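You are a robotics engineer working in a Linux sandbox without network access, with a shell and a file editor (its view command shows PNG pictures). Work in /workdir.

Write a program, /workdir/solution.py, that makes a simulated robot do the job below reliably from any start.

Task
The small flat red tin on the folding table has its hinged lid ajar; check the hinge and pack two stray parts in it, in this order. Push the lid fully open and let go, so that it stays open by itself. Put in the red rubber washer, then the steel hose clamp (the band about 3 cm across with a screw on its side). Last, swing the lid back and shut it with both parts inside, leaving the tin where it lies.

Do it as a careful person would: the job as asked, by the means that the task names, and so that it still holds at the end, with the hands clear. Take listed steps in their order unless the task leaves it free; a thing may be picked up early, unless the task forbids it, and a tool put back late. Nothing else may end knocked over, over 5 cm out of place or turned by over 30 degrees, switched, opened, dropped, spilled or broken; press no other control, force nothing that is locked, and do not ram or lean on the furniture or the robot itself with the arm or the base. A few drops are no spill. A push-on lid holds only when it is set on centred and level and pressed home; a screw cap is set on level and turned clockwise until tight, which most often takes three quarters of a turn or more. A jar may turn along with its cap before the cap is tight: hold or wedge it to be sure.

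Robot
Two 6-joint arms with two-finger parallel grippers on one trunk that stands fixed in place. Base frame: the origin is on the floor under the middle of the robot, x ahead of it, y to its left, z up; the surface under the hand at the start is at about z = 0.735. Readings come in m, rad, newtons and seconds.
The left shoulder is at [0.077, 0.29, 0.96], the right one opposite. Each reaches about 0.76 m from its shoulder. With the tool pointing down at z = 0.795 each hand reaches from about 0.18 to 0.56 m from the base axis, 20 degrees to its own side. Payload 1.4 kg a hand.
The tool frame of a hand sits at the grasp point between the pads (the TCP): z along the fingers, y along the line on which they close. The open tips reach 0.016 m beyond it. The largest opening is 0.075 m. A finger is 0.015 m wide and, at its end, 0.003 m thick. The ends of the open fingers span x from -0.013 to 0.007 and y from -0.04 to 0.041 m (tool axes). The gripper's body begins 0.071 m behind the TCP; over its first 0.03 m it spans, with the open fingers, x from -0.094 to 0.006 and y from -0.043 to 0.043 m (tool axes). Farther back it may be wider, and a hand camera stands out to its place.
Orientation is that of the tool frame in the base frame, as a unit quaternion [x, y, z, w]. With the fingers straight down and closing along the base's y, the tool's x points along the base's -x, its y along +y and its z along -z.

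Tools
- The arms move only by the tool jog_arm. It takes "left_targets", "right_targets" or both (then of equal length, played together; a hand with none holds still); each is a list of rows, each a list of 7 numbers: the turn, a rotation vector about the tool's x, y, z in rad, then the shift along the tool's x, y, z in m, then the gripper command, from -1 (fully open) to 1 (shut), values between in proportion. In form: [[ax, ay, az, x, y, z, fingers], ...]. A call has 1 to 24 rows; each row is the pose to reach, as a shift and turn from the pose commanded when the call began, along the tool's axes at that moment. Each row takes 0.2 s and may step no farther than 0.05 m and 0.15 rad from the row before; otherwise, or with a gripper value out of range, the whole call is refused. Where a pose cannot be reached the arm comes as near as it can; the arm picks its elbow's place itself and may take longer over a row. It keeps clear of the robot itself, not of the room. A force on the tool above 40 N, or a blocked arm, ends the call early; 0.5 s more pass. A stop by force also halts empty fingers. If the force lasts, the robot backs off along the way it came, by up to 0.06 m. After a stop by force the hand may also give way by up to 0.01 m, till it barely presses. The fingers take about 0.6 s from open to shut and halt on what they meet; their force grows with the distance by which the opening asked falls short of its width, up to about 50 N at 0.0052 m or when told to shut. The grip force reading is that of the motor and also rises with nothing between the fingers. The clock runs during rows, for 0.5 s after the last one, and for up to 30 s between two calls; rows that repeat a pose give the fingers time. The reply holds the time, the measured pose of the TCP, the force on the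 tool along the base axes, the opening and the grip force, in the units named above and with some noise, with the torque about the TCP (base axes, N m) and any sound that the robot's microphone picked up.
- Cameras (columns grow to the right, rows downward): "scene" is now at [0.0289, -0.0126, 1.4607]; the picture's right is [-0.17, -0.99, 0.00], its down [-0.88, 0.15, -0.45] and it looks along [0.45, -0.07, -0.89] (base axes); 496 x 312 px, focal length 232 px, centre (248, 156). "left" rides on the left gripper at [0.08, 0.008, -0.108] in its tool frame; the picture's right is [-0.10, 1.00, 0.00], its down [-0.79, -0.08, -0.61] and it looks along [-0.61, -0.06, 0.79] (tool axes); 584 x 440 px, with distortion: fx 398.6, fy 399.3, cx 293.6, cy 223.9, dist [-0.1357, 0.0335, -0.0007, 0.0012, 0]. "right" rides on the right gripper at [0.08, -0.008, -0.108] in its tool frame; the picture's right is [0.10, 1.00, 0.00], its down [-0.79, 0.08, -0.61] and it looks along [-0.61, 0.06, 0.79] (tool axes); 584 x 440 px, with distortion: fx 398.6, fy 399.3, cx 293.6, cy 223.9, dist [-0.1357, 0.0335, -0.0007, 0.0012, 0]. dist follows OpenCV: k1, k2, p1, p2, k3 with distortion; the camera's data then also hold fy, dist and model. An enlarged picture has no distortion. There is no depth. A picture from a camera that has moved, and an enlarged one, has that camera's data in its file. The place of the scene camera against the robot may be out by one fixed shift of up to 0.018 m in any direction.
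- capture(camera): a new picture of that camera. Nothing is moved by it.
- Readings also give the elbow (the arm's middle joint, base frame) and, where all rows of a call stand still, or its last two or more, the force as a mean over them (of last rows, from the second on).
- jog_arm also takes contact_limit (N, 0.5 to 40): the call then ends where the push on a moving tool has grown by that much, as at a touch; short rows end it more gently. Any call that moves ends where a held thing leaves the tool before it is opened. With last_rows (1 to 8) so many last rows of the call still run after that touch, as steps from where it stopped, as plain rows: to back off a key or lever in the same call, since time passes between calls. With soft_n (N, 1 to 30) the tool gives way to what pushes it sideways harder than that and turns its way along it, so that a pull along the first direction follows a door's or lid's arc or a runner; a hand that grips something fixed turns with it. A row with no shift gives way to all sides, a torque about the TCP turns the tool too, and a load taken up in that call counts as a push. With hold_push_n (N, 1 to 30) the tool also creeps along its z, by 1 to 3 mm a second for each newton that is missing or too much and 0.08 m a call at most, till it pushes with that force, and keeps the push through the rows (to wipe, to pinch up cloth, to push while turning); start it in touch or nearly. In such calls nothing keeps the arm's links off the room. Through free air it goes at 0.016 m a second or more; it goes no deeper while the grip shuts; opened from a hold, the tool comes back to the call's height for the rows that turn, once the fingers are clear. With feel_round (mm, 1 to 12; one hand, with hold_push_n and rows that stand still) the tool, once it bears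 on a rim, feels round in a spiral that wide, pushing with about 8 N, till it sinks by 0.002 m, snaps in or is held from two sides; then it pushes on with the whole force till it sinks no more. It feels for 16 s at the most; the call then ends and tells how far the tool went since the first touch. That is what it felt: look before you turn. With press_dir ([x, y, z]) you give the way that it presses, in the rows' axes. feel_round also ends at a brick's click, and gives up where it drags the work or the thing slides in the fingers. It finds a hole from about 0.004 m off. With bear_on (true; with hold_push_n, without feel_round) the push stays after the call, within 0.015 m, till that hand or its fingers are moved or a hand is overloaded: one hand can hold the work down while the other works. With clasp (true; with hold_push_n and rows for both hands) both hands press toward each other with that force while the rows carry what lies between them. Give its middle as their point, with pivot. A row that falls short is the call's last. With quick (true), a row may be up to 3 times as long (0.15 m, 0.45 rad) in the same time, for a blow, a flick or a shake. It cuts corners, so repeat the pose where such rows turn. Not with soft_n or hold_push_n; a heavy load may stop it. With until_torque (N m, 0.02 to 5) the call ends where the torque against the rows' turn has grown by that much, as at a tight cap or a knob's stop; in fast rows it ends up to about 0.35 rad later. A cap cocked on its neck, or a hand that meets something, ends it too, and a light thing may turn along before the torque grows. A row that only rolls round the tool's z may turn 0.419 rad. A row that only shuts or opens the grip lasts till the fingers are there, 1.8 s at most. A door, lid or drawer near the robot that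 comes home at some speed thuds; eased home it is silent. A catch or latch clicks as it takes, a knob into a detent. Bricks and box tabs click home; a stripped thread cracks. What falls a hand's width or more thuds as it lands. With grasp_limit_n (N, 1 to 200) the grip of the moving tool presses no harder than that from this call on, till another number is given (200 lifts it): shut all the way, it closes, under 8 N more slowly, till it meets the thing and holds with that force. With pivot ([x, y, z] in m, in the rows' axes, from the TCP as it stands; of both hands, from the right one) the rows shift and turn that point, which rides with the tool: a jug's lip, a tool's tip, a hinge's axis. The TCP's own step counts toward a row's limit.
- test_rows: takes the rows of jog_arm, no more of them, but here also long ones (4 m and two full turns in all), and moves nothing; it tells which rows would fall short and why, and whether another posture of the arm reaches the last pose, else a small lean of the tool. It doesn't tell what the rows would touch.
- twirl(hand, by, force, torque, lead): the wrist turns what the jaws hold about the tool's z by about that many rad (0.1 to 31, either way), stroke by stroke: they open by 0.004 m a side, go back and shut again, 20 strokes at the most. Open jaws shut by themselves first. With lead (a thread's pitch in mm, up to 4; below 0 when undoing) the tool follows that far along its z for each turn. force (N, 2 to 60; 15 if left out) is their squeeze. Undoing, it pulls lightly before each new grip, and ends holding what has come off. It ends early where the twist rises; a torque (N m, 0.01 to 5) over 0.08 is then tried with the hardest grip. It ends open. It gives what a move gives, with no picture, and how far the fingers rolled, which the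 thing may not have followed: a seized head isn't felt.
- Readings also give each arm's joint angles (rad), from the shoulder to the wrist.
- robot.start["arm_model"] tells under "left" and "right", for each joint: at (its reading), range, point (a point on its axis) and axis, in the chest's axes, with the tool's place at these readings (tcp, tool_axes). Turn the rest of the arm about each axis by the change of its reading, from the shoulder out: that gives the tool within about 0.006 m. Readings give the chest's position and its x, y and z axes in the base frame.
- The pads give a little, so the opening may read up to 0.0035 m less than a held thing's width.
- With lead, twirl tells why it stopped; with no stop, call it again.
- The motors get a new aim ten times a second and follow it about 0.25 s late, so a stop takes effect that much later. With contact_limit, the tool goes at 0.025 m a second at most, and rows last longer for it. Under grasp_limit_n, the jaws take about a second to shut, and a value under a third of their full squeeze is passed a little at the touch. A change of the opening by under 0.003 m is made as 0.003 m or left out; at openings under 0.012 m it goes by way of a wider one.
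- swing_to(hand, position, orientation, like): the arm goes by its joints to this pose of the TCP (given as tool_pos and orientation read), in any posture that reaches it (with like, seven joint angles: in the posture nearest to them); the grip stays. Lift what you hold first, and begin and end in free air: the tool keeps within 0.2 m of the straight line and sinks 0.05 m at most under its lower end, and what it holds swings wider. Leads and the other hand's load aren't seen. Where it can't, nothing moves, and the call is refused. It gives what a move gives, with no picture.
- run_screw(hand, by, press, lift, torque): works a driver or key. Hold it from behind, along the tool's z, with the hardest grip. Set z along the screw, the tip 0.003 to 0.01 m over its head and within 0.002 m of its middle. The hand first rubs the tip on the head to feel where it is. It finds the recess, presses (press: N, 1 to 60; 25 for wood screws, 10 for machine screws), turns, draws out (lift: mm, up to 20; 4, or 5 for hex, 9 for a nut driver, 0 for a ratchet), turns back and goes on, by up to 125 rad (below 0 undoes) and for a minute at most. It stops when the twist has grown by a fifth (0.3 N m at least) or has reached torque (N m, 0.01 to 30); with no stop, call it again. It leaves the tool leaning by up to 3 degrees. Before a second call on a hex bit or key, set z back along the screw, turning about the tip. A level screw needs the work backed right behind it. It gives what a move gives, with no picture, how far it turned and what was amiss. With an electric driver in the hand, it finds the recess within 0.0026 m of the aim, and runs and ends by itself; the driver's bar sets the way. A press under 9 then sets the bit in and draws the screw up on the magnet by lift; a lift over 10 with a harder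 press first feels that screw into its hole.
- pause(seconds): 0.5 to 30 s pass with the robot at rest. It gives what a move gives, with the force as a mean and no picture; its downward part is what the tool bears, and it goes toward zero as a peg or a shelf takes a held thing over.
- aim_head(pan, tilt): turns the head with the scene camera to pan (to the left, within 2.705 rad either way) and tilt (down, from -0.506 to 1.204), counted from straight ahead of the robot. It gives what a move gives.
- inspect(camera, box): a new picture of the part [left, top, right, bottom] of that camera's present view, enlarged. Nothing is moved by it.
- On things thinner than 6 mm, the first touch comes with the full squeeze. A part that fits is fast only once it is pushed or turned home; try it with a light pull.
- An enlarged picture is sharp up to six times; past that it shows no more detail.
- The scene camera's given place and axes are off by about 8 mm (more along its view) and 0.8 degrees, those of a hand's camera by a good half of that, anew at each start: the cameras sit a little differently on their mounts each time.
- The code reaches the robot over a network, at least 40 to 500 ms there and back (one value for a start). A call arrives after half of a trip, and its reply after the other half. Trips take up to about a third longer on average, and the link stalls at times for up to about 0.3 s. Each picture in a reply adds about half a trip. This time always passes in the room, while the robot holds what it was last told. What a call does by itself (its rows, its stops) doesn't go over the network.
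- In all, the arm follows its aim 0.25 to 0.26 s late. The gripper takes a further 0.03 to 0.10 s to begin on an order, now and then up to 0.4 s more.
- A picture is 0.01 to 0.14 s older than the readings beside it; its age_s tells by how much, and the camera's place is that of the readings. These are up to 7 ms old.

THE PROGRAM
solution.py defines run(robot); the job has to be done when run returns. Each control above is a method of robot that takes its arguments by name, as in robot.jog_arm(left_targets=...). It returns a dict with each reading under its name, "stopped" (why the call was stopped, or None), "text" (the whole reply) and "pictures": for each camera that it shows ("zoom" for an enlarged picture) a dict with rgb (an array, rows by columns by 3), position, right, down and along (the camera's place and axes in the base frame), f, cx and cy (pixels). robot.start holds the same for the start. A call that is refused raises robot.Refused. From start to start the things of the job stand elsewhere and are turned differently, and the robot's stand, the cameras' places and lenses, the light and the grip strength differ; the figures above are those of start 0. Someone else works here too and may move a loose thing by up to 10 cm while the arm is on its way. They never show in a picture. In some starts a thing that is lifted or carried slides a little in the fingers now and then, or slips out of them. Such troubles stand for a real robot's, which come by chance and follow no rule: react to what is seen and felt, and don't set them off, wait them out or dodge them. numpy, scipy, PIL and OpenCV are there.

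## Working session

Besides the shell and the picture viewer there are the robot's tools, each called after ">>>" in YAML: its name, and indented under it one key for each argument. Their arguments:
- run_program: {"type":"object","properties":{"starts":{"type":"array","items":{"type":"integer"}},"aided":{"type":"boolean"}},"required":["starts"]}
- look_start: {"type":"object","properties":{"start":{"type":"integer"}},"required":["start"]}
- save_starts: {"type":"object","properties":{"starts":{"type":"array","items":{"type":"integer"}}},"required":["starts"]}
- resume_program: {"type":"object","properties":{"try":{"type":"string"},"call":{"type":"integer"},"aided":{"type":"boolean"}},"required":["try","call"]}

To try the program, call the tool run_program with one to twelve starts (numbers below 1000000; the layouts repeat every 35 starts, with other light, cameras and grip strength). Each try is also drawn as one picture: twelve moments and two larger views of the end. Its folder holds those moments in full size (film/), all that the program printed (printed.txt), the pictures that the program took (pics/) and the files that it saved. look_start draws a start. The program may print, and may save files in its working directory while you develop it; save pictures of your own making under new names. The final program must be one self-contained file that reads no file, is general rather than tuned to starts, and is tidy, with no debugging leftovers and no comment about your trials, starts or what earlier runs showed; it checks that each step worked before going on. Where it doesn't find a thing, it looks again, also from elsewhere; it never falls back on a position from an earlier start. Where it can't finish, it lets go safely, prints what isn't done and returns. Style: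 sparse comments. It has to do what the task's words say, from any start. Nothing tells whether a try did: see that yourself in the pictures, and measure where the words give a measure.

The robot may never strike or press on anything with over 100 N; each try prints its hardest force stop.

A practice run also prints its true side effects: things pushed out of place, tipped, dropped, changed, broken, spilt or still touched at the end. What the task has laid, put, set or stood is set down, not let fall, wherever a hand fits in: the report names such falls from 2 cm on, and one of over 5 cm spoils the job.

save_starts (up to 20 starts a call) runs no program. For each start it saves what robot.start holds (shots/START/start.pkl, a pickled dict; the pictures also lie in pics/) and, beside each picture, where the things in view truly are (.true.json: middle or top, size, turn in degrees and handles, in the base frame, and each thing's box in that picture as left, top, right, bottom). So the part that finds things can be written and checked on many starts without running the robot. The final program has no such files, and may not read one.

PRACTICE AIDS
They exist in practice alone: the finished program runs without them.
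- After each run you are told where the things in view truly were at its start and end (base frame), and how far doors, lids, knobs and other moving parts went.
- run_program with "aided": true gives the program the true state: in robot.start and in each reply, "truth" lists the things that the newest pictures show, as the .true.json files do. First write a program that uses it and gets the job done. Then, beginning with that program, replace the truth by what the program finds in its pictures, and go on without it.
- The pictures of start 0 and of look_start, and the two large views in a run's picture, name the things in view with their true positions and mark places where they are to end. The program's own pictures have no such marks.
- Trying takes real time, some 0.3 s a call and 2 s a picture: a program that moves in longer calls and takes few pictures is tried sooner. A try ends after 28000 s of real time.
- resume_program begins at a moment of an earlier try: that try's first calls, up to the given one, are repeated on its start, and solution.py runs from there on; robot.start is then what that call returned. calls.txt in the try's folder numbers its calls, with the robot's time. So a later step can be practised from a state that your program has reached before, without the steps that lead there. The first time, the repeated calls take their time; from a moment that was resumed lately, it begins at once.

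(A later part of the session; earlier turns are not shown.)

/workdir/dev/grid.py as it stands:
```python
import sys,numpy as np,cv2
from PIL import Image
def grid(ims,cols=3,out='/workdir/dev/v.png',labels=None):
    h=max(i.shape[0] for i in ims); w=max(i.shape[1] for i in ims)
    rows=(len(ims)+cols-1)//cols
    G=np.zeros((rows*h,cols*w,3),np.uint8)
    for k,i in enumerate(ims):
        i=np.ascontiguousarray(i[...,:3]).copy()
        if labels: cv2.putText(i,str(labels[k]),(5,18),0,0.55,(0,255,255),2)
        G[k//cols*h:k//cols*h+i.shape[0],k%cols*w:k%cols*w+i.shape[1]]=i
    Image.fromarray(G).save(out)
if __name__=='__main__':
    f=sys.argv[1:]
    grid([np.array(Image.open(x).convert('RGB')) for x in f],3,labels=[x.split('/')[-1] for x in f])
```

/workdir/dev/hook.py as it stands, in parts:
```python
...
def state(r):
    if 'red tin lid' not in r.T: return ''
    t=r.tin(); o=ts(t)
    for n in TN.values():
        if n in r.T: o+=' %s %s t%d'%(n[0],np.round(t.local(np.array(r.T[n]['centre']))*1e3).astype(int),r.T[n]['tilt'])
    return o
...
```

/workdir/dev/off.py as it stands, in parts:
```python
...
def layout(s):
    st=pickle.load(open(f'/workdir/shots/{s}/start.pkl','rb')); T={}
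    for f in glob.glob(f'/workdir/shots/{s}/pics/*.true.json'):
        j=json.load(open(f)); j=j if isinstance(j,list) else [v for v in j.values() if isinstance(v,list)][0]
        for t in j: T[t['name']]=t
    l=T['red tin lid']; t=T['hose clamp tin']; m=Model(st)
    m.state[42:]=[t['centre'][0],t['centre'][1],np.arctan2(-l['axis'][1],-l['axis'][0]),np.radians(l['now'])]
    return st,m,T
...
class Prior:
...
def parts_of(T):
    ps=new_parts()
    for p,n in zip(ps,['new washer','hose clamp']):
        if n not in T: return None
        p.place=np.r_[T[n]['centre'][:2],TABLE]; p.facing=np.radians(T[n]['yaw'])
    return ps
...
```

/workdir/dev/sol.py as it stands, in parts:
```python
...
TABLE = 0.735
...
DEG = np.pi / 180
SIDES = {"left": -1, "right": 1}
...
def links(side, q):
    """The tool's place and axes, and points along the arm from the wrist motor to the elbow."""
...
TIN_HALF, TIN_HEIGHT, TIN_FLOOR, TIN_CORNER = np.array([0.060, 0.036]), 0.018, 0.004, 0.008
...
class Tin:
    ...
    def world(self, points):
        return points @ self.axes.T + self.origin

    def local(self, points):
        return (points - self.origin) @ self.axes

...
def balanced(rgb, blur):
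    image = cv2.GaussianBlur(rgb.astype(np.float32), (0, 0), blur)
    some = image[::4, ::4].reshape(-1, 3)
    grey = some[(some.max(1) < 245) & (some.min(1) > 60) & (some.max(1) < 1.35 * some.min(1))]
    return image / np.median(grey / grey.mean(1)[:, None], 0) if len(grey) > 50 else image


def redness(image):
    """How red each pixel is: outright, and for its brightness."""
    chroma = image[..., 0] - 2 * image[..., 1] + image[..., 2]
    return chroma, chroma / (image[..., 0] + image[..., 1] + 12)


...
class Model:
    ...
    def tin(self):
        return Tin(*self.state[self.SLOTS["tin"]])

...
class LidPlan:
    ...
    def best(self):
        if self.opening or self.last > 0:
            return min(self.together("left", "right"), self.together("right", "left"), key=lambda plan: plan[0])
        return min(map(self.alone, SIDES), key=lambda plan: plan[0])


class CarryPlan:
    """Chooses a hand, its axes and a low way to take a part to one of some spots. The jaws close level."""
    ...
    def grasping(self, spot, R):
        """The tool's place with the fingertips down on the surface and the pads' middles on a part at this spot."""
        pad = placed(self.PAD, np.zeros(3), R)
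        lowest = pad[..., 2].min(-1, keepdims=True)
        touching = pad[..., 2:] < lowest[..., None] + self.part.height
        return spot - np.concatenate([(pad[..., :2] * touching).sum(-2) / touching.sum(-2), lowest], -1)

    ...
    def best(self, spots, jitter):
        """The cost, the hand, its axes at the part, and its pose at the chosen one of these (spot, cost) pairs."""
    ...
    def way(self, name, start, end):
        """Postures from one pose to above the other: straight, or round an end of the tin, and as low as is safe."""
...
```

```bash
cd /workdir/dev && cat > t9.py <<'E'
from off import *
for s in map(int,sys.argv[1:]):
    st,m,T=layout(s); ps=parts_of(T)
    if not ps: print(s,'no parts'); continue
    m.state[45]=130*DEG; tin=m.tin; o='%2d'%s
    for part in ps:
        x,y,_=tin.local(part.place)
        if abs(x)<0.09 and 0.036<y<0.108: o+=' | covered'; continue
        t=time.time(); P=CarryPlan(m,Prior(tin),part,[x for x in ps if x is not part])
        spots=[(tin.world(np.array([x, y, TIN_FLOOR])), 10 * abs(abs(x) - 0.024)) for x, y in product([-0.034, -0.024, -0.01, 0.01, 0.024, 0.034], [-0.008, 0.002])]
        c,n,R,b,spot=P.best(spots,0); w,q=P.way(n,(P.grasping(part.place,R),R),b); p=links(SIDES[n],q)[0]
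        o+=' | c%.1f %s lean %.0f way %.1f n%d lift %.0f'%(c,n[0],np.degrees(np.arccos(-R[2,2])),w,len(q),(p[:,2].max()-TABLE-0.016)*1e3); part.place=spot
    print(o,flush=True)
E
export OMP_NUM_THREADS=1; (python t9.py $(seq 0 17) > o1.txt 2>&1 & python t9.py $(seq 18 34) > o2.txt 2>&1; wait); cat o1.txt o2.txt
```

```text
 0 | c1.3 l lean 30 way 0.7 n32 lift 35 | covered
 1 | c1.0 l lean 10 way 0.8 n36 lift 35 | c1.5 l lean 10 way 0.8 n37 lift 35
 2 | covered | c1.3 l lean 20 way 0.8 n39 lift 35
 3 | c0.9 l lean 10 way 0.8 n38 lift 35 | covered
/workdir/dev/t9.py:12: RuntimeWarning: invalid value encountered in arccos
  o+=' | c%.1f %s lean %.0f way %.1f n%d lift %.0f'%(c,n[0],np.degrees(np.arccos(-R[2,2])),w,len(q),(p[:,2].max()-TABLE-0.016)*1e3); part.place=spot
 4 | c0.8 l lean 10 way 0.6 n17 lift 35 | c1.3 r lean nan way 0.6 n21 lift 34
 5 | c1.8 l lean 30 way 0.7 n29 lift 35 | c1.4 r lean 20 way 0.8 n42 lift 35
 6 | c0.8 r lean 10 way 0.7 n24 lift 35 | c1.3 r lean 10 way 0.8 n33 lift 35
 7 | c0.8 l lean 10 way 0.6 n15 lift 35 | c1.0 l lean 10 way 0.6 n22 lift 35
 8 | c0.9 l lean 10 way 0.8 n37 lift 35 | c1.5 l lean 20 way 0.8 n42 lift 35
 9 | c0.8 l lean 10 way 0.7 n26 lift 35 | c1.2 r lean 10 way 0.7 n31 lift 35
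10 | c0.6 r lean 0 way 0.5 n13 lift 34 | c1.1 l lean 10 way 0.6 n19 lift 35
11 | c0.6 l lean 0 way 0.6 n18 lift 34 | c1.2 l lean 10 way 0.7 n28 lift 35
12 | covered | c1.0 r lean 10 way 0.8 n36 lift 35
13 | c0.9 l lean 10 way 0.9 n43 lift 35 | c1.6 l lean 10 way 1.3 n36 lift 35
14 | c0.6 r lean 0 way 0.6 n15 lift 34 | c0.8 r lean 0 way 0.5 n11 lift 34
15 | c0.9 r lean 10 way 0.7 n32 lift 35 | c1.7 l lean 20 way 0.8 n36 lift 35
16 | c1.0 l lean 10 way 0.7 n29 lift 35 | c1.5 r lean 20 way 0.7 n28 lift 35
17 | c1.0 l lean 10 way 0.9 n47 lift 35 | c2.8 l lean 40 way 0.9 n39 lift 34
18 | c0.7 l lean 10 way 0.6 n18 lift 35 | c1.8 l lean 20 way 0.6 n22 lift 35
19 | c0.7 l lean 10 way 0.6 n15 lift 35 | c2.0 r lean 20 way 0.6 n16 lift 35
20 no parts
21 | c0.6 r lean 0 way 0.6 n10 lift 34 | c1.0 l lean 10 way 0.6 n17 lift 35
22 | c0.6 l lean 0 way 0.6 n20 lift 34 | c0.9 r lean 0 way 0.5 n13 lift 34
23 | c0.7 r lean 0 way 0.6 n22 lift 34 | c0.9 r lean 0 way 0.5 n13 lift 34
24 | c0.8 l lean 10 way 0.8 n33 lift 35 | c2.2 l lean 20 way 1.1 n42 lift 50
25 | c0.6 l lean 0 way 0.6 n14 lift 34 | c1.3 l lean 20 way 0.5 n10 lift 35
26 | c0.9 r lean 10 way 0.8 n40 lift 35 | c1.2 l lean 20 way 0.7 n28 lift 35
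27 | c0.9 l lean 10 way 0.8 n37 lift 35 | c2.4 l lean 30 way 1.1 n20 lift 70
28 | c2.3 l lean 20 way 0.7 n27 lift 34 | c1.5 r lean 10 way 0.6 n15 lift 35
29 | c0.9 l lean 10 way 0.8 n40 lift 35 | c1.6 r lean 20 way 0.5 n13 lift 35
30 | c0.8 l lean 10 way 0.7 n30 lift 35 | c1.0 l lean 10 way 0.7 n25 lift 35
31 | c0.7 l lean 0 way 0.6 n21 lift 34 | c1.2 l lean 10 way 0.6 n22 lift 35
32 | c0.7 l lean 10 way 0.6 n18 lift 35 | c1.0 r lean 0 way 0.5 n11 lift 34
33 | c0.8 l lean 10 way 0.7 n31 lift 35 | c1.4 r lean 10 way 0.7 n23 lift 35
34 | c0.7 l lean 10 way 0.6 n21 lift 35 | c1.1 r lean 10 way 0.5 n12 lift 35
```

>>> run_program:
  starts: [48,2,4,6,27,12]
  aided: true

```text
start 48: the program ran to its end; ended at 340 s after 197 calls; force stops 0; side effects: none; picture: runs/021_start48/film.png
truly, at the start (base frame, m): red tin lid middle [0.366, -0.024, 0.781], turned to 44.7 degrees (shut 0.0, open 130.0); new washer middle [0.311, 0.155, 0.738], turned 109.0 degrees; hose clamp tin middle [0.369, -0.035, 0.744], turned 15.0 degrees; hose clamp middle [0.374, 0.194, 0.739], turned -71.0 degrees; rubber eraser block middle [0.365, -0.166, 0.747], turned -10.0 degrees; rubber stopper middle [0.363, -0.199, 0.746], turned 0.0 degrees; square key middle [0.386, -0.184, 0.742], turned -101.0 degrees; dark nut middle [0.398, -0.183, 0.741], turned 0.0 degrees; steel coupler middle [0.402, -0.202, 0.744], turned 0.0 degrees; flux brush middle [0.427, -0.145, 0.741], turned 3.0 degrees; brass slug middle [0.414, -0.185, 0.741], turned 0.0 degrees; carpenter pencil middle [0.429, -0.175, 0.741], turned -18.0 degrees; large socket middle [0.449, -0.201, 0.748], turned 0.0 degrees; yellow pencil middle [0.512, -0.141, 0.744], turned -177.0 degrees;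 green cap middle [0.374, -0.319, 0.744], turned 0.0 degrees; pocket screwdriver middle [0.433, -0.307, 0.744], turned -4.0 degrees
truly, at the end (base frame, m): red tin lid middle [0.359, -0.016, 0.755], turned to -0.0 degrees (shut 0.0, open 130.0); hose clamp tin middle [0.359, -0.016, 0.744], turned 6.0 degrees; left tool box latch middle [0.307, -0.484, 0.924], turned to 84.0 degrees (shut 0.0, open 100.0); screw packet middle [0.419, -0.454, 0.825], turned 4.0 degrees; parts dish middle [0.422, -0.465, 0.83], turned 1.0 degrees; cotter pin middle [0.439, -0.48, 0.822], turned 13.0 degrees; green cap middle [0.374, -0.319, 0.744], turned 0.0 degrees; bright nut middle [0.362, -0.339, 0.741], turned 0.0 degrees; bagged brass nuts middle [0.428, -0.522, 0.825], turned 1.0 degrees; pocket screwdriver middle [0.433, -0.307, 0.744], turned -4.0 degrees; rubber stopper middle [0.363, -0.199, 0.746], turned 0.0 degrees; steel spacer middle [0.447, -0.325, 0.741], turned 0.0 degrees; steel ferrule middle [0.445, -0.296, 0.742], turned 0.0 degrees; steel coupler middle [0.402, -0.202, 0.744], turned 0.0 degrees; rivet sachet middle [0.537, -0.475, 0.845], turned -98.0 degrees; putty tub lid middle [0.538, -0.471, 0.841], turned 0.0 degrees
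truly, parts that move: red tin lid turns from 0 (shut) to 130 (open) degrees: 44.7 at the start, -0 to 130 on the way, -0 at the end; left tool box latch turns from 0 (shut) to 100 (open) degrees: 84 at the start, 84 to 84 on the way, 84 at the end; large roller wheel turns from 0 (shut) to 360 (open) degrees: 0.7 at the start, 0.7 to 0.7 on the way, 0.7 at the end
Done: both parts are in the tin and its lid is shut.
t 340 cpu 48 calls 198

start 2: the program ran to its end; ended at 434 s after 290 calls; force stops 0; side effects: none; picture: runs/021_start2/film.png
truly, at the start (base frame, m): red tin lid middle [0.426, -0.123, 0.781], turned to 45.0 degrees (shut 0.0, open 130.0); new washer middle [0.371, -0.042, 0.738], turned -16.0 degrees; hose clamp tin middle [0.425, -0.134, 0.744], turned -5.0 degrees; hose clamp middle [0.481, 0.033, 0.739], turned 89.0 degrees; rubber eraser block middle [0.415, -0.216, 0.747], turned -10.0 degrees; rubber stopper middle [0.413, -0.249, 0.746], turned 0.0 degrees; square key middle [0.436, -0.234, 0.742], turned -101.0 degrees; dark nut middle [0.448, -0.233, 0.741], turned 0.0 degrees; steel coupler middle [0.452, -0.252, 0.744], turned 0.0 degrees; brass slug middle [0.464, -0.235, 0.741], turned 0.0 degrees; carpenter pencil middle [0.479, -0.225, 0.741], turned -18.0 degrees; flux brush middle [0.477, -0.195, 0.741], turned 3.0 degrees; rubber washer middle [0.48, -0.25, 0.74], turned 0.0 degrees; large socket middle [0.499, -0.251, 0.748], turned 0.0 degrees; green cap middle [0.424, -0.369, 0.744], turned 0.0 degrees; pocket screwdriver middle [0.483, -0.357, 0.744], turned -4.0 degrees
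truly, at the end (base frame, m): red tin lid middle [0.426, -0.137, 0.755], turned to -0.0 degrees (shut 0.0, open 130.0); hose clamp tin middle [0.426, -0.137, 0.744], turned -2.0 degrees; left tool box latch middle [0.357, -0.535, 0.924], turned to 84.0 degrees (shut 0.0, open 100.0); green cap middle [0.424, -0.369, 0.744], turned 0.0 degrees; rubber stopper middle [0.413, -0.249, 0.746], turned 0.0 degrees; parts dish middle [0.472, -0.515, 0.83], turned 1.0 degrees; rubber eraser block middle [0.415, -0.216, 0.747], turned -10.0 degrees; pocket screwdriver middle [0.483, -0.357, 0.744], turned -4.0 degrees; steel coupler middle [0.452, -0.252, 0.744], turned 0.0 degrees; square key middle [0.436, -0.234, 0.742], turned -101.0 degrees; dark nut middle [0.448, -0.233, 0.741], turned 0.0 degrees; brass slug middle [0.464, -0.235, 0.741], turned 0.0 degrees; steel ferrule middle [0.495, -0.346, 0.742], turned 0.0 degrees; rubber washer middle [0.48, -0.25, 0.74], turned 0.0 degrees; steel spacer middle [0.497, -0.375, 0.741], turned 0.0 degrees; large socket middle [0.499, -0.251, 0.748], turned 0.0 degrees
truly, parts that move: red tin lid turns from 0 (shut) to 130 (open) degrees: 45 at the start, -0 to 130 on the way, -0 at the end; large roller wheel turns from 0 (shut) to 360 (open) degrees: 0.7 at the start, 0.7 to 0.7 on the way, 0.7 at the end; left tool box latch turns from 0 (shut) to 100 (open) degrees: 84 at the start, 84 to 84 on the way, 84 at the end
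Backing off: the left hand did not get to its place
Backing off: the tin was not found
Backing off: the tin was not found
Backing off: the tin was not found
Done: both parts are in the tin and its lid is shut.
t 434 cpu 51 calls 291

start 4: the program ran to its end; ended at 364 s after 192 calls; force stops 0; side effects: none; picture: runs/021_start4/film.png
truly, at the start (base frame, m): red tin lid middle [0.371, -0.038, 0.781], turned to 44.7 degrees (shut 0.0, open 130.0); new washer middle [0.279, 0.127, 0.738], turned 88.0 degrees; hose clamp tin middle [0.363, -0.03, 0.744], turned -136.0 degrees; hose clamp middle [0.31, 0.165, 0.739], turned -169.0 degrees; rubber eraser block middle [0.365, -0.166, 0.747], turned -10.0 degrees; rubber stopper middle [0.363, -0.199, 0.746], turned 0.0 degrees; square key middle [0.386, -0.184, 0.742], turned -101.0 degrees; dark nut middle [0.398, -0.183, 0.741], turned 0.0 degrees; flux brush middle [0.427, -0.145, 0.741], turned 3.0 degrees; brass slug middle [0.414, -0.185, 0.741], turned 0.0 degrees; steel coupler middle [0.402, -0.202, 0.744], turned 0.0 degrees; carpenter pencil middle [0.429, -0.175, 0.741], turned -18.0 degrees; rubber washer middle [0.43, -0.2, 0.74], turned 0.0 degrees; large socket middle [0.449, -0.201, 0.748], turned 0.0 degrees; flapper chain middle [0.465, 0.088, 0.738], turned -90.0 degrees; yellow pencil middle [0.512, -0.141, 0.744], turned -177.0 degrees
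truly, at the end (base frame, m): red tin lid middle [0.363, -0.031, 0.755], turned to -0.0 degrees (shut 0.0, open 130.0); new washer middle [0.375, -0.011, 0.742], turned 96.0 degrees; hose clamp tin middle [0.363, -0.031, 0.744], turned -135.0 degrees; hose clamp middle [0.345, -0.05, 0.743], turned 149.0 degrees; left tool box latch middle [0.307, -0.485, 0.924], turned to 84.0 degrees (shut 0.0, open 100.0); screw packet middle [0.419, -0.454, 0.825], turned 4.0 degrees; parts dish middle [0.422, -0.465, 0.83], turned 1.0 degrees; cotter pin middle [0.439, -0.48, 0.822], turned 13.0 degrees; green cap middle [0.374, -0.319, 0.744], turned 0.0 degrees; bagged brass nuts middle [0.428, -0.522, 0.825], turned 1.0 degrees; pocket screwdriver middle [0.433, -0.307, 0.744], turned -4.0 degrees; rubber stopper middle [0.363, -0.199, 0.746], turned 0.0 degrees; steel spacer middle [0.447, -0.325, 0.741], turned 0.0 degrees; steel ferrule middle [0.445, -0.296, 0.742], turned 0.0 degrees; rivet sachet middle [0.537, -0.475, 0.845], turned -98.0 degrees; steel coupler middle [0.402, -0.202, 0.744], turned 0.0 degrees
truly, parts that move: red tin lid turns from 0 (shut) to 130 (open) degrees: 44.7 at the start, -0 to 130 on the way, -0 at the end; large roller wheel turns from 0 (shut) to 360 (open) degrees: 0.7 at the start, 0.7 to 0.7 on the way, 0.7 at the end; left tool box latch turns from 0 (shut) to 100 (open) degrees: 84 at the start, 84 to 84 on the way, 84 at the end
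Backing off: the tin has moved
Backing off: the hose clamp is not where it was
Done: both parts are in the tin and its lid is shut.
t 364 cpu 48 calls 193

start 6: the program ran to its end; ended at 447 s after 226 calls; force stops 0; side effects: none; picture: runs/021_start6/film.png
truly, at the start (base frame, m): red tin lid middle [0.401, -0.094, 0.781], turned to 44.7 degrees (shut 0.0, open 130.0); new washer middle [0.295, -0.003, 0.738], turned 70.0 degrees; hose clamp tin middle [0.403, -0.105, 0.744], turned 9.0 degrees; hose clamp middle [0.313, 0.045, 0.739], turned -112.0 degrees; rubber eraser block middle [0.365, -0.216, 0.747], turned -10.0 degrees; rubber stopper middle [0.363, -0.249, 0.746], turned 0.0 degrees; square key middle [0.386, -0.234, 0.742], turned -101.0 degrees; steel coupler middle [0.402, -0.252, 0.744], turned 0.0 degrees; dark nut middle [0.398, -0.233, 0.741], turned 0.0 degrees; brass slug middle [0.414, -0.235, 0.741], turned 0.0 degrees; carpenter pencil middle [0.429, -0.225, 0.741], turned -18.0 degrees; large socket middle [0.449, -0.251, 0.748], turned 0.0 degrees; rubber washer middle [0.43, -0.25, 0.74], turned 0.0 degrees; flux brush middle [0.427, -0.195, 0.741], turned 3.0 degrees; pocket screwdriver middle [0.433, -0.357, 0.744], turned -4.0 degrees; green cap middle [0.374, -0.369, 0.744], turned 0.0 degrees
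truly, at the end (base frame, m): red tin lid middle [0.386, -0.08, 0.755], turned to -0.0 degrees (shut 0.0, open 130.0); new washer middle [0.362, -0.076, 0.742], turned 99.0 degrees; hose clamp tin middle [0.386, -0.08, 0.744], turned -9.0 degrees; hose clamp middle [0.414, -0.085, 0.743], turned -123.0 degrees; left tool box latch middle [0.307, -0.535, 0.924], turned to 84.0 degrees (shut 0.0, open 100.0); screw packet middle [0.419, -0.504, 0.825], turned 4.0 degrees; green cap middle [0.379, -0.374, 0.744], turned 1.0 degrees; parts dish middle [0.422, -0.515, 0.83], turned 1.0 degrees; rubber stopper middle [0.367, -0.254, 0.746], turned 1.0 degrees; pocket screwdriver middle [0.438, -0.362, 0.744], turned -4.0 degrees; rubber eraser block middle [0.369, -0.221, 0.747], turned -9.0 degrees; steel coupler middle [0.406, -0.257, 0.744], turned 1.0 degrees; square key middle [0.39, -0.239, 0.742], turned -100.0 degrees; cotter pin middle [0.439, -0.53, 0.822], turned 13.0 degrees; dark nut middle [0.402, -0.238, 0.741], turned 1.0 degrees; steel ferrule middle [0.45, -0.35, 0.742], turned 1.0 degrees
truly, parts that move: red tin lid turns from 0 (shut) to 130 (open) degrees: 44.7 at the start, -0 to 130 on the way, -0 at the end; left tool box latch turns from 0 (shut) to 100 (open) degrees: 84 at the start, 84 to 84 on the way, 84 at the end; large roller wheel turns from 0 (shut) to 360 (open) degrees: 0.7 at the start, 0.7 to 0.7 on the way, 0.7 at the end
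Backing off: the hand did not come to rest on the tin
Backing off: the hand did not come to rest on the tin
Done: both parts are in the tin and its lid is shut.
t 447 cpu 73 calls 227

start 27: the program ran to its end; ended at 323 s after 180 calls; force stops 0; side effects: none; picture: runs/021_start27/film.png
truly, at the start (base frame, m): red tin lid middle [0.421, -0.011, 0.781], turned to 44.7 degrees (shut 0.0, open 130.0); new washer middle [0.472, 0.152, 0.738], turned 155.0 degrees; hose clamp tin middle [0.415, -0.021, 0.744], turned -31.0 degrees; hose clamp middle [0.552, -0.025, 0.739], turned 137.0 degrees; rubber eraser block middle [0.465, -0.166, 0.747], turned -10.0 degrees; rubber stopper middle [0.463, -0.199, 0.746], turned 0.0 degrees; square key middle [0.486, -0.184, 0.742], turned -101.0 degrees; dark nut middle [0.498, -0.183, 0.741], turned 0.0 degrees; steel coupler middle [0.502, -0.202, 0.744], turned 0.0 degrees; brass slug middle [0.514, -0.185, 0.741], turned 0.0 degrees; flux brush middle [0.527, -0.145, 0.741], turned 3.0 degrees; carpenter pencil middle [0.529, -0.175, 0.741], turned -18.0 degrees; rubber washer middle [0.53, -0.2, 0.74], turned 0.0 degrees; large socket middle [0.549, -0.201, 0.748], turned 0.0 degrees; green cap middle [0.474, -0.319, 0.744], turned 0.0 degrees; pocket screwdriver middle [0.533, -0.307, 0.744], turned -4.0 degrees
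truly, at the end (base frame, m): red tin lid middle [0.419, -0.025, 0.755], turned to -0.0 degrees (shut 0.0, open 130.0); new washer middle [0.437, -0.031, 0.742], turned 139.0 degrees; hose clamp tin middle [0.419, -0.025, 0.744], turned -32.0 degrees; hose clamp middle [0.392, -0.011, 0.743], turned 167.0 degrees; left tool box latch middle [0.407, -0.484, 0.924], turned to 84.0 degrees (shut 0.0, open 100.0); parts dish middle [0.522, -0.465, 0.83], turned 1.0 degrees; green cap middle [0.474, -0.319, 0.744], turned 0.0 degrees; rubber stopper middle [0.463, -0.199, 0.746], turned 0.0 degrees; pocket screwdriver middle [0.533, -0.307, 0.744], turned -4.0 degrees; bagged brass nuts middle [0.528, -0.522, 0.825], turned 1.0 degrees; rubber eraser block middle [0.465, -0.166, 0.747], turned -10.0 degrees; steel coupler middle [0.502, -0.202, 0.744], turned 0.0 degrees; square key middle [0.486, -0.184, 0.742], turned -101.0 degrees; steel ferrule middle [0.545, -0.296, 0.742], turned 0.0 degrees; dark nut middle [0.498, -0.183, 0.741], turned 0.0 degrees; brass slug middle [0.514, -0.185, 0.741], turned 0.0 degrees
truly, parts that move: red tin lid turns from 0 (shut) to 130 (open) degrees: 44.7 at the start, -0 to 130 on the way, -0 at the end; left tool box latch turns from 0 (shut) to 100 (open) degrees: 84 at the start, 84 to 84 on the way, 84 at the end; large roller wheel turns from 0 (shut) to 360 (open) degrees: 0.7 at the start, 0.7 to 0.7 on the way, 0.7 at the end
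Backing off: the right hand did not get to its place
Done: both parts are in the tin and its lid is shut.
t 323 cpu 43 calls 181

start 12: the program ran to its end; ended at 497 s after 362 calls; force stops 0; side effects: none; picture: runs/021_start12/film.png
truly, at the start (base frame, m): red tin lid middle [0.426, -0.123, 0.781], turned to 45.0 degrees (shut 0.0, open 130.0); new washer middle [0.435, -0.049, 0.738], turned -51.0 degrees; hose clamp tin middle [0.425, -0.134, 0.744], turned -5.0 degrees; hose clamp middle [0.355, 0.125, 0.739], turned 138.0 degrees; rubber stopper middle [0.413, -0.249, 0.746], turned 0.0 degrees; rubber eraser block middle [0.415, -0.216, 0.747], turned -10.0 degrees; square key middle [0.436, -0.234, 0.742], turned -101.0 degrees; steel coupler middle [0.452, -0.252, 0.744], turned 0.0 degrees; dark nut middle [0.448, -0.233, 0.741], turned 0.0 degrees; brass slug middle [0.464, -0.235, 0.741], turned 0.0 degrees; left tool box latch middle [0.357, -0.535, 0.924], turned to 84.0 degrees (shut 0.0, open 100.0); green cap middle [0.424, -0.369, 0.744], turned 0.0 degrees; carpenter pencil middle [0.479, -0.225, 0.741], turned -18.0 degrees; rubber washer middle [0.48, -0.25, 0.74], turned 0.0 degrees; flux brush middle [0.477, -0.195, 0.741], turned 3.0 degrees; large socket middle [0.499, -0.251, 0.748], turned 0.0 degrees
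truly, at the end (base frame, m): red tin lid middle [0.429, -0.132, 0.755], turned to -0.0 degrees (shut 0.0, open 130.0); new washer middle [0.392, -0.142, 0.742], turned -63.0 degrees; hose clamp tin middle [0.429, -0.132, 0.744], turned -5.0 degrees; hose clamp middle [0.452, -0.131, 0.743], turned -174.0 degrees; left tool box latch middle [0.357, -0.535, 0.924], turned to 84.0 degrees (shut 0.0, open 100.0); green cap middle [0.424, -0.369, 0.744], turned 0.0 degrees; rubber stopper middle [0.413, -0.249, 0.746], turned 0.0 degrees; parts dish middle [0.472, -0.515, 0.83], turned 1.0 degrees; rubber eraser block middle [0.415, -0.216, 0.747], turned -10.0 degrees; pocket screwdriver middle [0.483, -0.357, 0.744], turned -4.0 degrees; steel coupler middle [0.452, -0.252, 0.744], turned 0.0 degrees; square key middle [0.436, -0.234, 0.742], turned -101.0 degrees; dark nut middle [0.448, -0.233, 0.741], turned 0.0 degrees; brass slug middle [0.464, -0.235, 0.741], turned 0.0 degrees; steel ferrule middle [0.495, -0.346, 0.742], turned 0.0 degrees; rubber washer middle [0.48, -0.25, 0.74], turned 0.0 degrees
truly, parts that move: red tin lid turns from 0 (shut) to 130 (open) degrees: 45 at the start, -0 to 130 on the way, -0 at the end; left tool box latch turns from 0 (shut) to 100 (open) degrees: 84 at the start, 84 to 84 on the way, 84 at the end; large roller wheel turns from 0 (shut) to 360 (open) degrees: 0.7 at the start, 0.7 to 0.7 on the way, 0.7 at the end
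Backing off: the tin was not found
Backing off: the tin has moved
Backing off: the tin has moved
Backing off: the washer is not where it was
Backing off: the left arm did not get through (stopped in row 13 (left hand): the held thing left the tool; the commanded pose is now the measured one)
Backing off: the tin was not found
Backing off: the tin was not found
Backing off: the tin was not found
Backing off: the tin was not found
Done: both parts are in the tin and its lid is shut.
t 496 cpu 66 calls 363
```

```bash
cd /workdir && cat > dev/lg.sh <<'E'
#!/bin/bash
# brief log
for r in "$@"; do echo "== $r"; grep -v -e '^  grip' -e '^  found' -e '^   fit' /workdir/runs/$r/log.txt | sed -e "s/\[('step.*)\] (/(/" -e 's/np.float[0-9]*//g' | grep -e FAILED -e '>>' -e '!!' -e lidplan -e '^carry' ${EXTRA:+-e "$EXTRA"} | cut -c1-190; done
E
chmod +x dev/lg.sh; EXTRA='press .* 3.5' dev/lg.sh 021_start48 021_start6 021_start27 021_start4
```

```text
== 021_start48
lidplan 44->130 c2.1 P r [ 0 21] lean22@ -62 x@ 152 H l [-36 -34] lean38@-176 x@  90
  press left 3.5 [-0.5 -2.9  2.5] (0.3690 -0.0350 yaw 14.5 lid 44.7) n [ -9 198   3] t0 h [ 62 221   4] t0
  >> tin moved [-3.  10.  -2.4] call 55 ['step', 'swing_lid', 'push_lid', 'follow', 'jog']
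  >> tin moved [-2.  7.  0.] call 56 ['step', 'swing_lid', 'push_lid', 'follow', 'jog']
  >> tin moved [ 1. -3.  0.] call 57 ['swing_lid', 'push_lid', 'glide', 'follow', 'jog']
  >> tin moved [-5.   4.  -6.3] call 58 ['push_lid', 'back_off', 'glide', 'follow', 'jog']
lidplan 97->130 c0.2 P r [15  1] lean26@ -56 x@ -99 H l [ 8 -7] lean42@-172 x@ 100
  press left 3.5 [-1.8 -0.2 -1.3] (0.3600 -0.0170 yaw 5.8 lid 97.4) n [-31 176   3] t0 h [ 35 209   4] t0
carry washer c1.2 left z [ 0.03 -0.17 -0.98] y [0.98 0.17 0.  ] [ 1. -0.  0.] to [-24.   2.   4.]
carry hose clamp c1.7 left z [ 0.  0. -1.] y [0.94 0.34 0.  ] [ 1. -0.  0.] to [24. -8.  4.]
lidplan 130->55 c1.2 P l [8 0] lean38@  59 x@-106 H r [ -1 -36] lean35@-139 x@ 134
  press right 3.5 [-2.8  0.3 -1.3] (0.3590 -0.0160 yaw 5.8 lid 130.0) n [-24   1   7] t0 h [ 24 -11   8] t0
lidplan 54->0 c0.0 P l [0 0] lean21@ 108 x@-157 H -
== 021_start6
lidplan 45->130 c2.4 P r [ 0 64] lean16@ -50 x@ 135 H l [-48 -38] lean40@ 173 x@  82
  press left 3.5 [ 0.8 -4.9  8.8] (0.4030 -0.1050 yaw 8.6 lid 44.7) n [-92 117   3] t0 h [-67 162   4] t0
FAILED 46 Failed('the hand did not come to rest on the tin') (0.4030 -0.1050 yaw 8.6 lid 44.7) n [-92 117   3] t0 h [-67 162   4] t0
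lidplan 45->130 c2.4 P r [ 2 66] lean16@ -45 x@ 129 H l [-46 -36] lean37@ 175 x@  78
  press left 3.5 [-1.4 -0.8  7.4] (0.4030 -0.1050 yaw 8.6 lid 44.7) n [-92 117   3] t0 h [-67 162   4] t0
FAILED 64 Failed('the hand did not come to rest on the tin') (0.4030 -0.1050 yaw 8.6 lid 44.7) n [-92 117   3] t0 h [-67 162   4] t0
lidplan 45->130 c2.3 P r [-5  1] lean20@ -47 x@ 138 H l [-53 -32] lean40@ 176 x@  87
  press left 3.5 [-0.7 -1.1  4.7] (0.4030 -0.1050 yaw 8.6 lid 44.7) n [-92 117   3] t0 h [-67 162   4] t0
  >> tin moved [-5.  13.  -6.9] call 89 ['step', 'swing_lid', 'push_lid', 'follow', 'jog']
  >> tin moved [-1.   7.  -0.6] call 90 ['step', 'swing_lid', 'push_lid', 'follow', 'jog']
  >> tin moved [-5.   7.  -9.2] call 91 ['swing_lid', 'push_lid', 'glide', 'follow', 'jog']
lidplan 94->130 c0.2 P r [-1 85] lean25@ -44 x@ -79 H l [-17  -4] lean41@-165 x@ 106
  press left 3.5 [-0.5 -2.5 -1.2] (0.3920 -0.0780 yaw -8.0 lid 94.7) n [-107   61    3] t0 h [-95 111   4] t0
carry washer c1.3 left z [-0.11 -0.13 -0.98] y [ 0.77 -0.64  0.  ] [ 0.98 -0.17  0.  ] to [-24.   2.   4.]
carry hose clamp c1.8 left z [ 0.11 -0.13 -0.98] y [0.77 0.64 0.  ] [0.87 0.5  0.  ] to [24.  2.  4.]
  >> tin moved [-5.  -2.  -1.1] call 184 ['pack', 'carry', 'g', 'set_opening', 'jog']
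lidplan 130->55 c1.1 P l [-2 13] lean41@  63 x@ -92 H r [-17 -33] lean30@-126 x@ 146
  press right 3.5 [-1.4 -0.2 -1.1] (0.3870 -0.0800 yaw -9.2 lid 130.0) n [-25   0   7] t0 h [27 -1  8] t0
lidplan 55->0 c0.0 P r [0 0] lean 5@ 135 x@ 142 H -
  !! call 222 heard: thud
== 021_start27
lidplan 44->130 c2.0 P l [-3 81] lean40@ 171 x@  78 H r [ 45 -31] lean38@ -41 x@-132
  press right 3.5 [-0.8  0.1 -0.7] (0.4150 -0.0210 yaw -31.5 lid 44.7) n [-42 177   3] t0 h [119  68   4] t0
carry washer c0.9 left z [-0.06 -0.16 -0.98] y [ 0.94 -0.34  0.  ] [ 0.87 -0.5   0.  ] to [24.  2.  4.]
  >> tin moved [ 6. -3.  0.] call 90 ['pack', 'carry', 'g', 'set_opening', 'jog']
carry hose clamp c2.2 right z [ 0.34  0.   -0.94] y [0. 1. 0.] [-0.5   0.87  0.  ] to [-24.   2.   4.]
lidplan 129->55 c0.2 P l [21  3] lean37@ 101 x@ -91 H r [ 10 -18] lean41@-132 x@ 160
  press right 3.5 [-2.7 -2.3 -1.3] (0.4200 -0.0230 yaw -31.5 lid 130.0) n [18  4  7] t0 h [-31  -4   8] t0
  >> tin moved [-1.  -2.  -1.3] call 150 ['swing_lid', 'back_off', 'glide', 'follow', 'jog']
lidplan 50->0 c0.0 P r [0 0] lean11@ -98 x@-108 H -
FAILED 161 Failed('the right hand did not get to its place') (0.4190 -0.0250 yaw -32.7 lid 50.6) n [18  5  7] t0 h [-30  -3   8] t0
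lidplan 50->0 c0.0 P l [0 0] lean33@-124 x@-136 H -
== 021_start4
lidplan 45->130 c1.8 P r [-11 270] lean37@  -0 x@  52 H l [-51 -31] lean38@-154 x@ -64
  press left 3.5 [-0.4 -0.3 -0.5] (0.3630 -0.0300 yaw -135.4 lid 44.7) n [ -50 -171    3] t0 h [ -99 -176    4] t0
carry washer c0.8 left z [ 0.03 -0.17 -0.98] y [0.98 0.17 0.  ] [0.87 0.5  0.  ] to [-24.  -8.   4.]
FAILED 77 Failed('the tin has moved') (0.3630 -0.0310 yaw -135.4 lid 130.0) n [ -48 -171    3] t0 h [-100 -177    4] t0
carry washer c0.7 left z [ 0.09 -0.15 -0.98] y [0.87 0.5  0.  ] [0.77 0.64 0.  ] to [-24.  -8.   4.]
carry hose clamp c1.4 left z [ 0.16  0.06 -0.98] y [-0.34  0.94  0.  ] [0.34 0.94 0.  ] to [24. -8.  4.]
FAILED 119 Failed('the hose clamp is not where it was') (0.3630 -0.0310 yaw -135.4 lid 130.0) n [-23  -5   7] t0 h [ -63 -138    4] t0
carry hose clamp c1.5 right z [ 0.  0. -1.] y [-0.17 -0.98  0.  ] [-0.77 -0.64  0.  ] to [24.  2.  4.]
lidplan 131->55 c0.2 P r [ 3 11] lean40@  59 x@ -39 H l [  0 -14] lean45@-121 x@ 163
  press left 3.5 [-1.   0.3 -1.5] (0.3630 -0.0310 yaw -135.4 lid 130.0) n [-23  -5   7] t0 h [25  1  8] t0
lidplan 54->0 c0.0 P l [0 0] lean11@-138 x@   0 H -
  !! call 188 heard: thud
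```

```bash
cd /workdir && EXTRA='close look' dev/lg.sh 021_start2 021_start12; grep -h 'fit' runs/021_start12/log.txt | awk '{printf "%s:", substr($2,1,1); for(i=3;i<=NF&&$i!~/^\(/;i++) printf "%s",$i; printf " "}' | cut -c1-2500
```

```text
== 021_start2
carry washer c0.8 left z [ 0.  0. -1.] y [-0.17  0.98  0.  ] [-0.17  0.98  0.  ] to [-90.  90.   0.]
  close look washer [((0.74), [-1.5, 1.0])]
lidplan 45->130 c2.4 P r [ 2 55] lean31@ -62 x@-174 H l [-49 -36] lean40@ 166 x@  66
carry washer c1.0 right z [ 0.26 -0.22 -0.94] y [0.64 0.77 0.  ] [0.94 0.34 0.  ] to [24.  2.  4.]
  close look washer [((0.93), [-1.0, 1.0])]
  >> tin moved [ 1.  -3.   3.4] call 127 ['pack', 'carry', 'g', 'set_opening', 'jog']
carry hose clamp c2.3 left z [-0.17 -0.3  -0.94] y [ 0.87 -0.5   0.  ] [ 0.98 -0.17  0.  ] to [-24.   2.   4.]
  close look hose clamp [((0.8), [0.0, -0.5]), ((0.57), [0.0, 1.5])]
FAILED 171 Failed('the left hand did not get to its place') (0.4260 -0.1380 yaw -2.3 lid 130.0) n [29  1  7] t0 h [ 47 172   4] t0
carry hose clamp c2.4 left z [-0.06 -0.34 -0.94] y [ 0.98 -0.17  0.  ] [ 0.98 -0.17  0.  ] to [-24.   2.   4.]
  close look hose clamp [((0.78), [0.0, 1.5]), ((0.43), [1.0, 16.0])]
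FAILED 218 Failed('the tin was not found') (0.4260 -0.1380 yaw -2.3 lid 130.0) n [29  1  7] t0 h [-22   5   8] t0
lidplan 130->55 c1.3 P l [-27   3] lean40@  66 x@-116 H r [-48 -32] lean32@-139 x@ -50
lidplan 58->0 c0.0 P l [0 0] lean36@  94 x@ 170 H -
  !! call 266 heard: thud
FAILED 279 Failed('the tin was not found') (0.4260 -0.1370 yaw -2.3 lid -0.0) n [28  0  7] t0 h [-22   5   8] t0
FAILED 289 Failed('the tin was not found') (0.4260 -0.1370 yaw -2.3 lid -0.0) n [28  0  7] t0 h [-22   5   8] t0
== 021_start12
FAILED 12 Failed('the tin was not found') (0.4250 -0.1340 yaw -5.1 lid 45.0) n [ 2 86  3] t0 h [-93 252   4] t0
carry washer c0.8 right z [ 0.  0. -1.] y [-0.87  0.5   0.  ] [-0.87  0.5   0.  ] to [ -0. 120.   0.]
  close look washer [((0.82), [-0.5, 1.0])]
FAILED 67 Failed('the tin has moved') (0.4250 -0.1340 yaw -5.1 lid 45.0) n [ 2 86  3] t0 h [-93 252   4] t0
carry washer c1.0 right z [ 0.  0. -1.] y [-0.87  0.5   0.  ] [-0.87  0.5   0.  ] to [ -0. 120.   0.]
  close look washer [((0.82), [-1.5, 2.0])]
FAILED 85 Failed('the tin has moved') (0.4250 -0.1340 yaw -5.1 lid 45.0) n [ 2 86  3] t0 h [-93 252   4] t0
carry washer c1.0 left z [-0.06 -0.16 -0.98] y [ 0.94 -0.34  0.  ] [ 0.94 -0.34  0.  ] to [ -0. 120.   0.]
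  close look washer [((0.9), [1.0, 0.5])]
lidplan 45->130 c2.6 P r [-7  7] lean33@ -58 x@-173 H l [-56 -34] lean40@ 162 x@  66
carry washer c3.3 right z [ 0.03  0.17 -0.98] y [-0.98  0.17  0.  ] [-0.98  0.17  0.  ] to [-24.  -8.   4.]
  close look washer [((0.29), [-39.0, -20.0]), ((0.18), [-41.0, 5.0])]
FAILED 177 Failed('the washer is not where it was') (0.4260 -0.1330 yaw -5.7 lid 130.0) n [  2 115   3] t0 h [-96 250   4] t0
carry washer c2.4 left z [-0.22 -0.6  -0.77] y [ 0.94 -0.34  0.  ] [ 0.94 -0.34  0.  ] to [-24.  -8.   4.]
  close look washer [((0.83), [2.0, -1.0])]
  !! stopped 210 stopped in row 13 (left hand): the held thing left the tool; the commanded pose is now the measured one
FAILED 210 Failed('the left arm did not get through (stopped in row 13 (left hand): the held thing left the tool; the commanded pose is now the measured one)') (0.4260 -0.1330 yaw -5.7 lid 1
carry hose clamp c2.1 right z [ 0.15  0.09 -0.98] y [-0.5   0.87  0.  ] [-0.98  0.17  0.  ] to [24.  2.  4.]
  close look hose clamp [((0.72), [1.5, -2.0]), ((0.71), [2.0, -2.5])]
lidplan 130->55 c1.2 P l [-21  17] lean41@  68 x@-107 H r [-41 -33] lean31@-131 x@ -42
  >> tin moved [2.  1.  0.6] call 279 ['hold_tin', 'g', 'press', 'follow', 'jog']
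lidplan 55->0 c0.0 P r [0 0] lean11@ 116 x@-127 H -
  !! call 306 heard: thud
FAILED 320 Failed('the tin was not found') (0.4290 -0.1320 yaw -5.1 lid -0.0) n [-36 -13   7] t180 h [23  3  8] t0
FAILED 330 Failed('the tin was not found') (0.4290 -0.1320 yaw -5.1 lid -0.0) n [-36 -13   7] t180 h [23  3  8] t0
FAILED 340 Failed('the tin was not found') (0.4290 -0.1320 yaw -5.1 lid -0.0) n [-36 -13   7] t180 h [23  3  8] t0
FAILED 350 Failed('the tin was not found') (0.4290 -0.1320 yaw -5.1 lid -0.0) n [-36 -13   7] t180 h [23  3  8] t0
s:[0.57,0.48,0.29,0.45,0.14,0.43] s:[0.56,0.52,0.48,0.48,0.14,0.45] s:[0.0,0.0,0.92,0.0,0.94,0.0] s:[0.5,0.5] s:[0.62,0.5,0.27,0.47,0.29,0.42] s:[0.66,0.66] l:[0.8] l:[0.73] l:[0.81] l:[0.73] l:[0.9] s:[0.65,0.65] s:[0.61,0.46,0.41,0.31,0.0,0.0] s:[0.67,0.66] r:[0.69] r:[0.6] r:[0.65] r:[0.63] r:[0.7] r:[0.67] s:[0.66,0.66] s:[0.6,0.49,0.27,0.28,0.44,0.45] s:[0.66,0.66] s:[0.64,0.62] s:[0.61,0.45,0.13,0.27,0.45,0.17] s:[0.66,0.66] r:[0.0] s:[0.56] s:[0.62,0.56,0.19,0.22,0.55,0.11] s:[0.47,0.45] s:[0.63,0.47,0.12,0.29,0.42,0.0] s:[0.66,0.66] r:[0.0] s:[0.55] s:[0.55,0.61,0.3,0.22,0.13,0.12] s:[0.46,0.46] s:[0.61,0.47,0.11,0.27,0.41,0.45] s:[0.68,0.68] l:[0.44] s:[0.56] s:[0.15,0.56,0.43,0.44,0.12,0.1] l:[0.8,0.78] s:[0.66,0.66] s:[0.63,0.45,0.28,0.26,0.41,0.44] s:[0.63,0.63] l:[0.59] s:[0.64] r:[0.37] s:[0.71] s:[0.8,0.79] s:[0.56,0.33,0.22,0.32,0.18,0.0] s:[0.56,0.35,0.18,0.35,0.56,0.35] s:[0.81,0.36,0.2,0.12,0.19,0.4] s:[0.77,0.77] s:[0.76,0.77] s:[0.54,0.35,0.24,0.34,0.17,0.0] s:[0.6,0.38,0.17,0.24,0.21,0.0] s:[0.81,0.17,0.34,0.14,0.22,0.41] s:[0.76,0.76] l:[0.51,0.51] s:[0.77,0.77] s:[0.77,0.76] s:[0.53,0.36,0.25,0.35,0.17,0.0] s:[0.58,0.36,0.19,0.24,0.36,0.21] s:[0.79,0.13,0.33,0.26,0.17,0.0] s:[0.74,0.73] r:[0.0,0.0] s:[0.0,0.0] s:[] r:[0.45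,0.45] s:[0.73,0.73] s:[0.78,0.78] s:[0.56,0.35,0.23,0.36,0.21,0.19] s:[0.57,0.36,0.18,0.25,0.23,0.2] s:[0.82,0.24,0.32,0.1,0.37,0.23] s:[0.78,0.78] r:[0.47,0.47] s:[0.84,0.84] l:[0.97,0.97] s:[0.69,0.69] s:[0.7,0.53,0.72,0.0,0.0,0.75] s:[0.64,0.66] r:[0.69] s:[0.62,0.62] s:[0.0,0.0,0.59,0.0,0.0,0.0] s:[0.0,0.0,0.56,0.0,0.0,0.0] s:[0.0,0.0,0.0,0.0,0.0,0.0] s:[0.63,0.63] s:[0.0,0.0,0.6,0.0,0.0,0.53] s:[0.0,0.0,0.59,0.0,0.0,0.0] s:[0.0,0.0,0.0,0.0,0.0,0.0] s:[0.67,0.67] s:[0.0,0.0,0.0,0.57,0.0,0.0] s:[0.0,0.0,0.58,0.0,0.0,0.0] s:[0.0,0.0,0.0,0.0,0.0,0.0] s:[0.65,0.65] s:[0.0,0.0,0.0,0.0,0.0,0.0] s:[0.0,0.0,0.57,0.0,0.0,0.52] s:[0.0,0.0,0.0,0.0,0.0,0.0] s:[0.63,0.64] s:[0.0,0.0,0.61,0.0,0.0,0.0] s:[0.32,0.32] s:[0.0,0.0,0.57,0.0,0.0,0.0] s:[0.0,0.0,0.0,0.74,0.0,0.74] s:[0.49,0.63] 
```

```bash
cd /workdir && ls runs/021_start12/pics | grep png | tr '\n' ' ' | cut -c1-1500; cat runs/021_start12/pics/$(ls runs/021_start12/pics | grep zoom | grep json | head -1) | cut -c1-600
```

```text
000_left.png 000_right.png 000_scene.png 005_scene.png 006_zoom.png 008_scene.png 009_zoom.png 011_scene.png 012_zoom.png 013_zoom.png 015_scene.png 016_zoom.png 017_zoom.png 020_left.png 022_left.png 025_left.png 027_left.png 030_left.png 033_zoom.png 035_scene.png 036_zoom.png 037_zoom.png 039_right.png 042_right.png 045_right.png 047_right.png 050_right.png 052_right.png 055_zoom.png 057_scene.png 058_zoom.png 059_zoom.png 060_zoom.png 062_scene.png 063_zoom.png 064_zoom.png 065_zoom.png 066_zoom.png 067_zoom.png 068_zoom.png 069_zoom.png 075_right.png 076_zoom.png 077_right.png 078_zoom.png 081_zoom.png 083_scene.png 084_zoom.png 085_zoom.png 086_zoom.png 087_zoom.png 088_zoom.png 089_zoom.png 090_zoom.png 096_right.png 097_zoom.png 098_right.png 099_zoom.png 102_zoom.png 104_scene.png 105_zoom.png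 106_zoom.png 107_zoom.png 108_zoom.png 109_zoom.png 110_zoom.png 111_zoom.png 118_left.png 119_zoom.png 120_left.png 121_zoom.png 130_left.png 143_zoom.png 145_scene.png 146_zoom.png 147_zoom.png 148_zoom.png 149_zoom.png 150_zoom.png 151_zoom.png 152_zoom.png 157_left.png 158_zoom.png 166_right.png 167_zoom.png 182_zoom.png 184_scene.png 185_zoom.png 187_scene.png 188_zoom.png 190_scene.png 191_zoom.png 192_zoom.png 193_zoom.png 194_zoom.png 195_zoom.png 196_zoom.png 197_zoom.png 202_right.png 203_zoom.png 205_zoom.png 207_scene.png 208_zoom.png 210_scene.png 211_zoom.png 213_scene.png 214_zoom.png 215_zoom.png 216_zoom.png 217_zoom.png 218_zoom.png 219_zoom.png 220_zoom.png 2
{"position": [0.0343, 0.0081, 1.4647], "right": [0.1004, -0.9949, 0.0], "down": [-0.8628, -0.0871, -0.498], "along": [0.4955, 0.05, -0.8672], "f": 584.2, "cx": 216.5, "cy": 135.0, "age_s": 0.129}
```

```bash
cd /workdir/dev && cat > v4.py <<'E'
from off import *
from grid import grid
from PIL import Image
ims=[]
for f in sys.argv[1:]:
    rgb=np.array(Image.open('/workdir/runs/'+f).convert('RGB')); c,s=redness(balanced(rgb,0.8))
    ims.append(rgb[:330,:520]); ims.append(np.uint8(np.clip(np.dstack([s*600,c*3,(s>0.11)*120]),0,255))[:330,:520]); print(f,rgb.shape)
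grid(ims,4)
E
ls ../runs/021_start12/pics | grep png | tail -8 | tr '\n' ' '; python v4.py 021_start12/pics/017_zoom.png 021_start12/pics/039_right.png 021_start12/pics/192_zoom.png 021_start12/pics/$(ls ../runs/021_start12/pics | grep zoom.png | tail -1)
```

```text
388_scene.png 389_zoom.png 390_zoom.png 392_scene.png 393_zoom.png 395_scene.png 396_zoom.png 397_zoom.png 021_start12/pics/017_zoom.png (312, 496, 3)
021_start12/pics/039_right.png (440, 584, 3)
021_start12/pics/192_zoom.png (312, 496, 3)
021_start12/pics/397_zoom.png (312, 496, 3)
```

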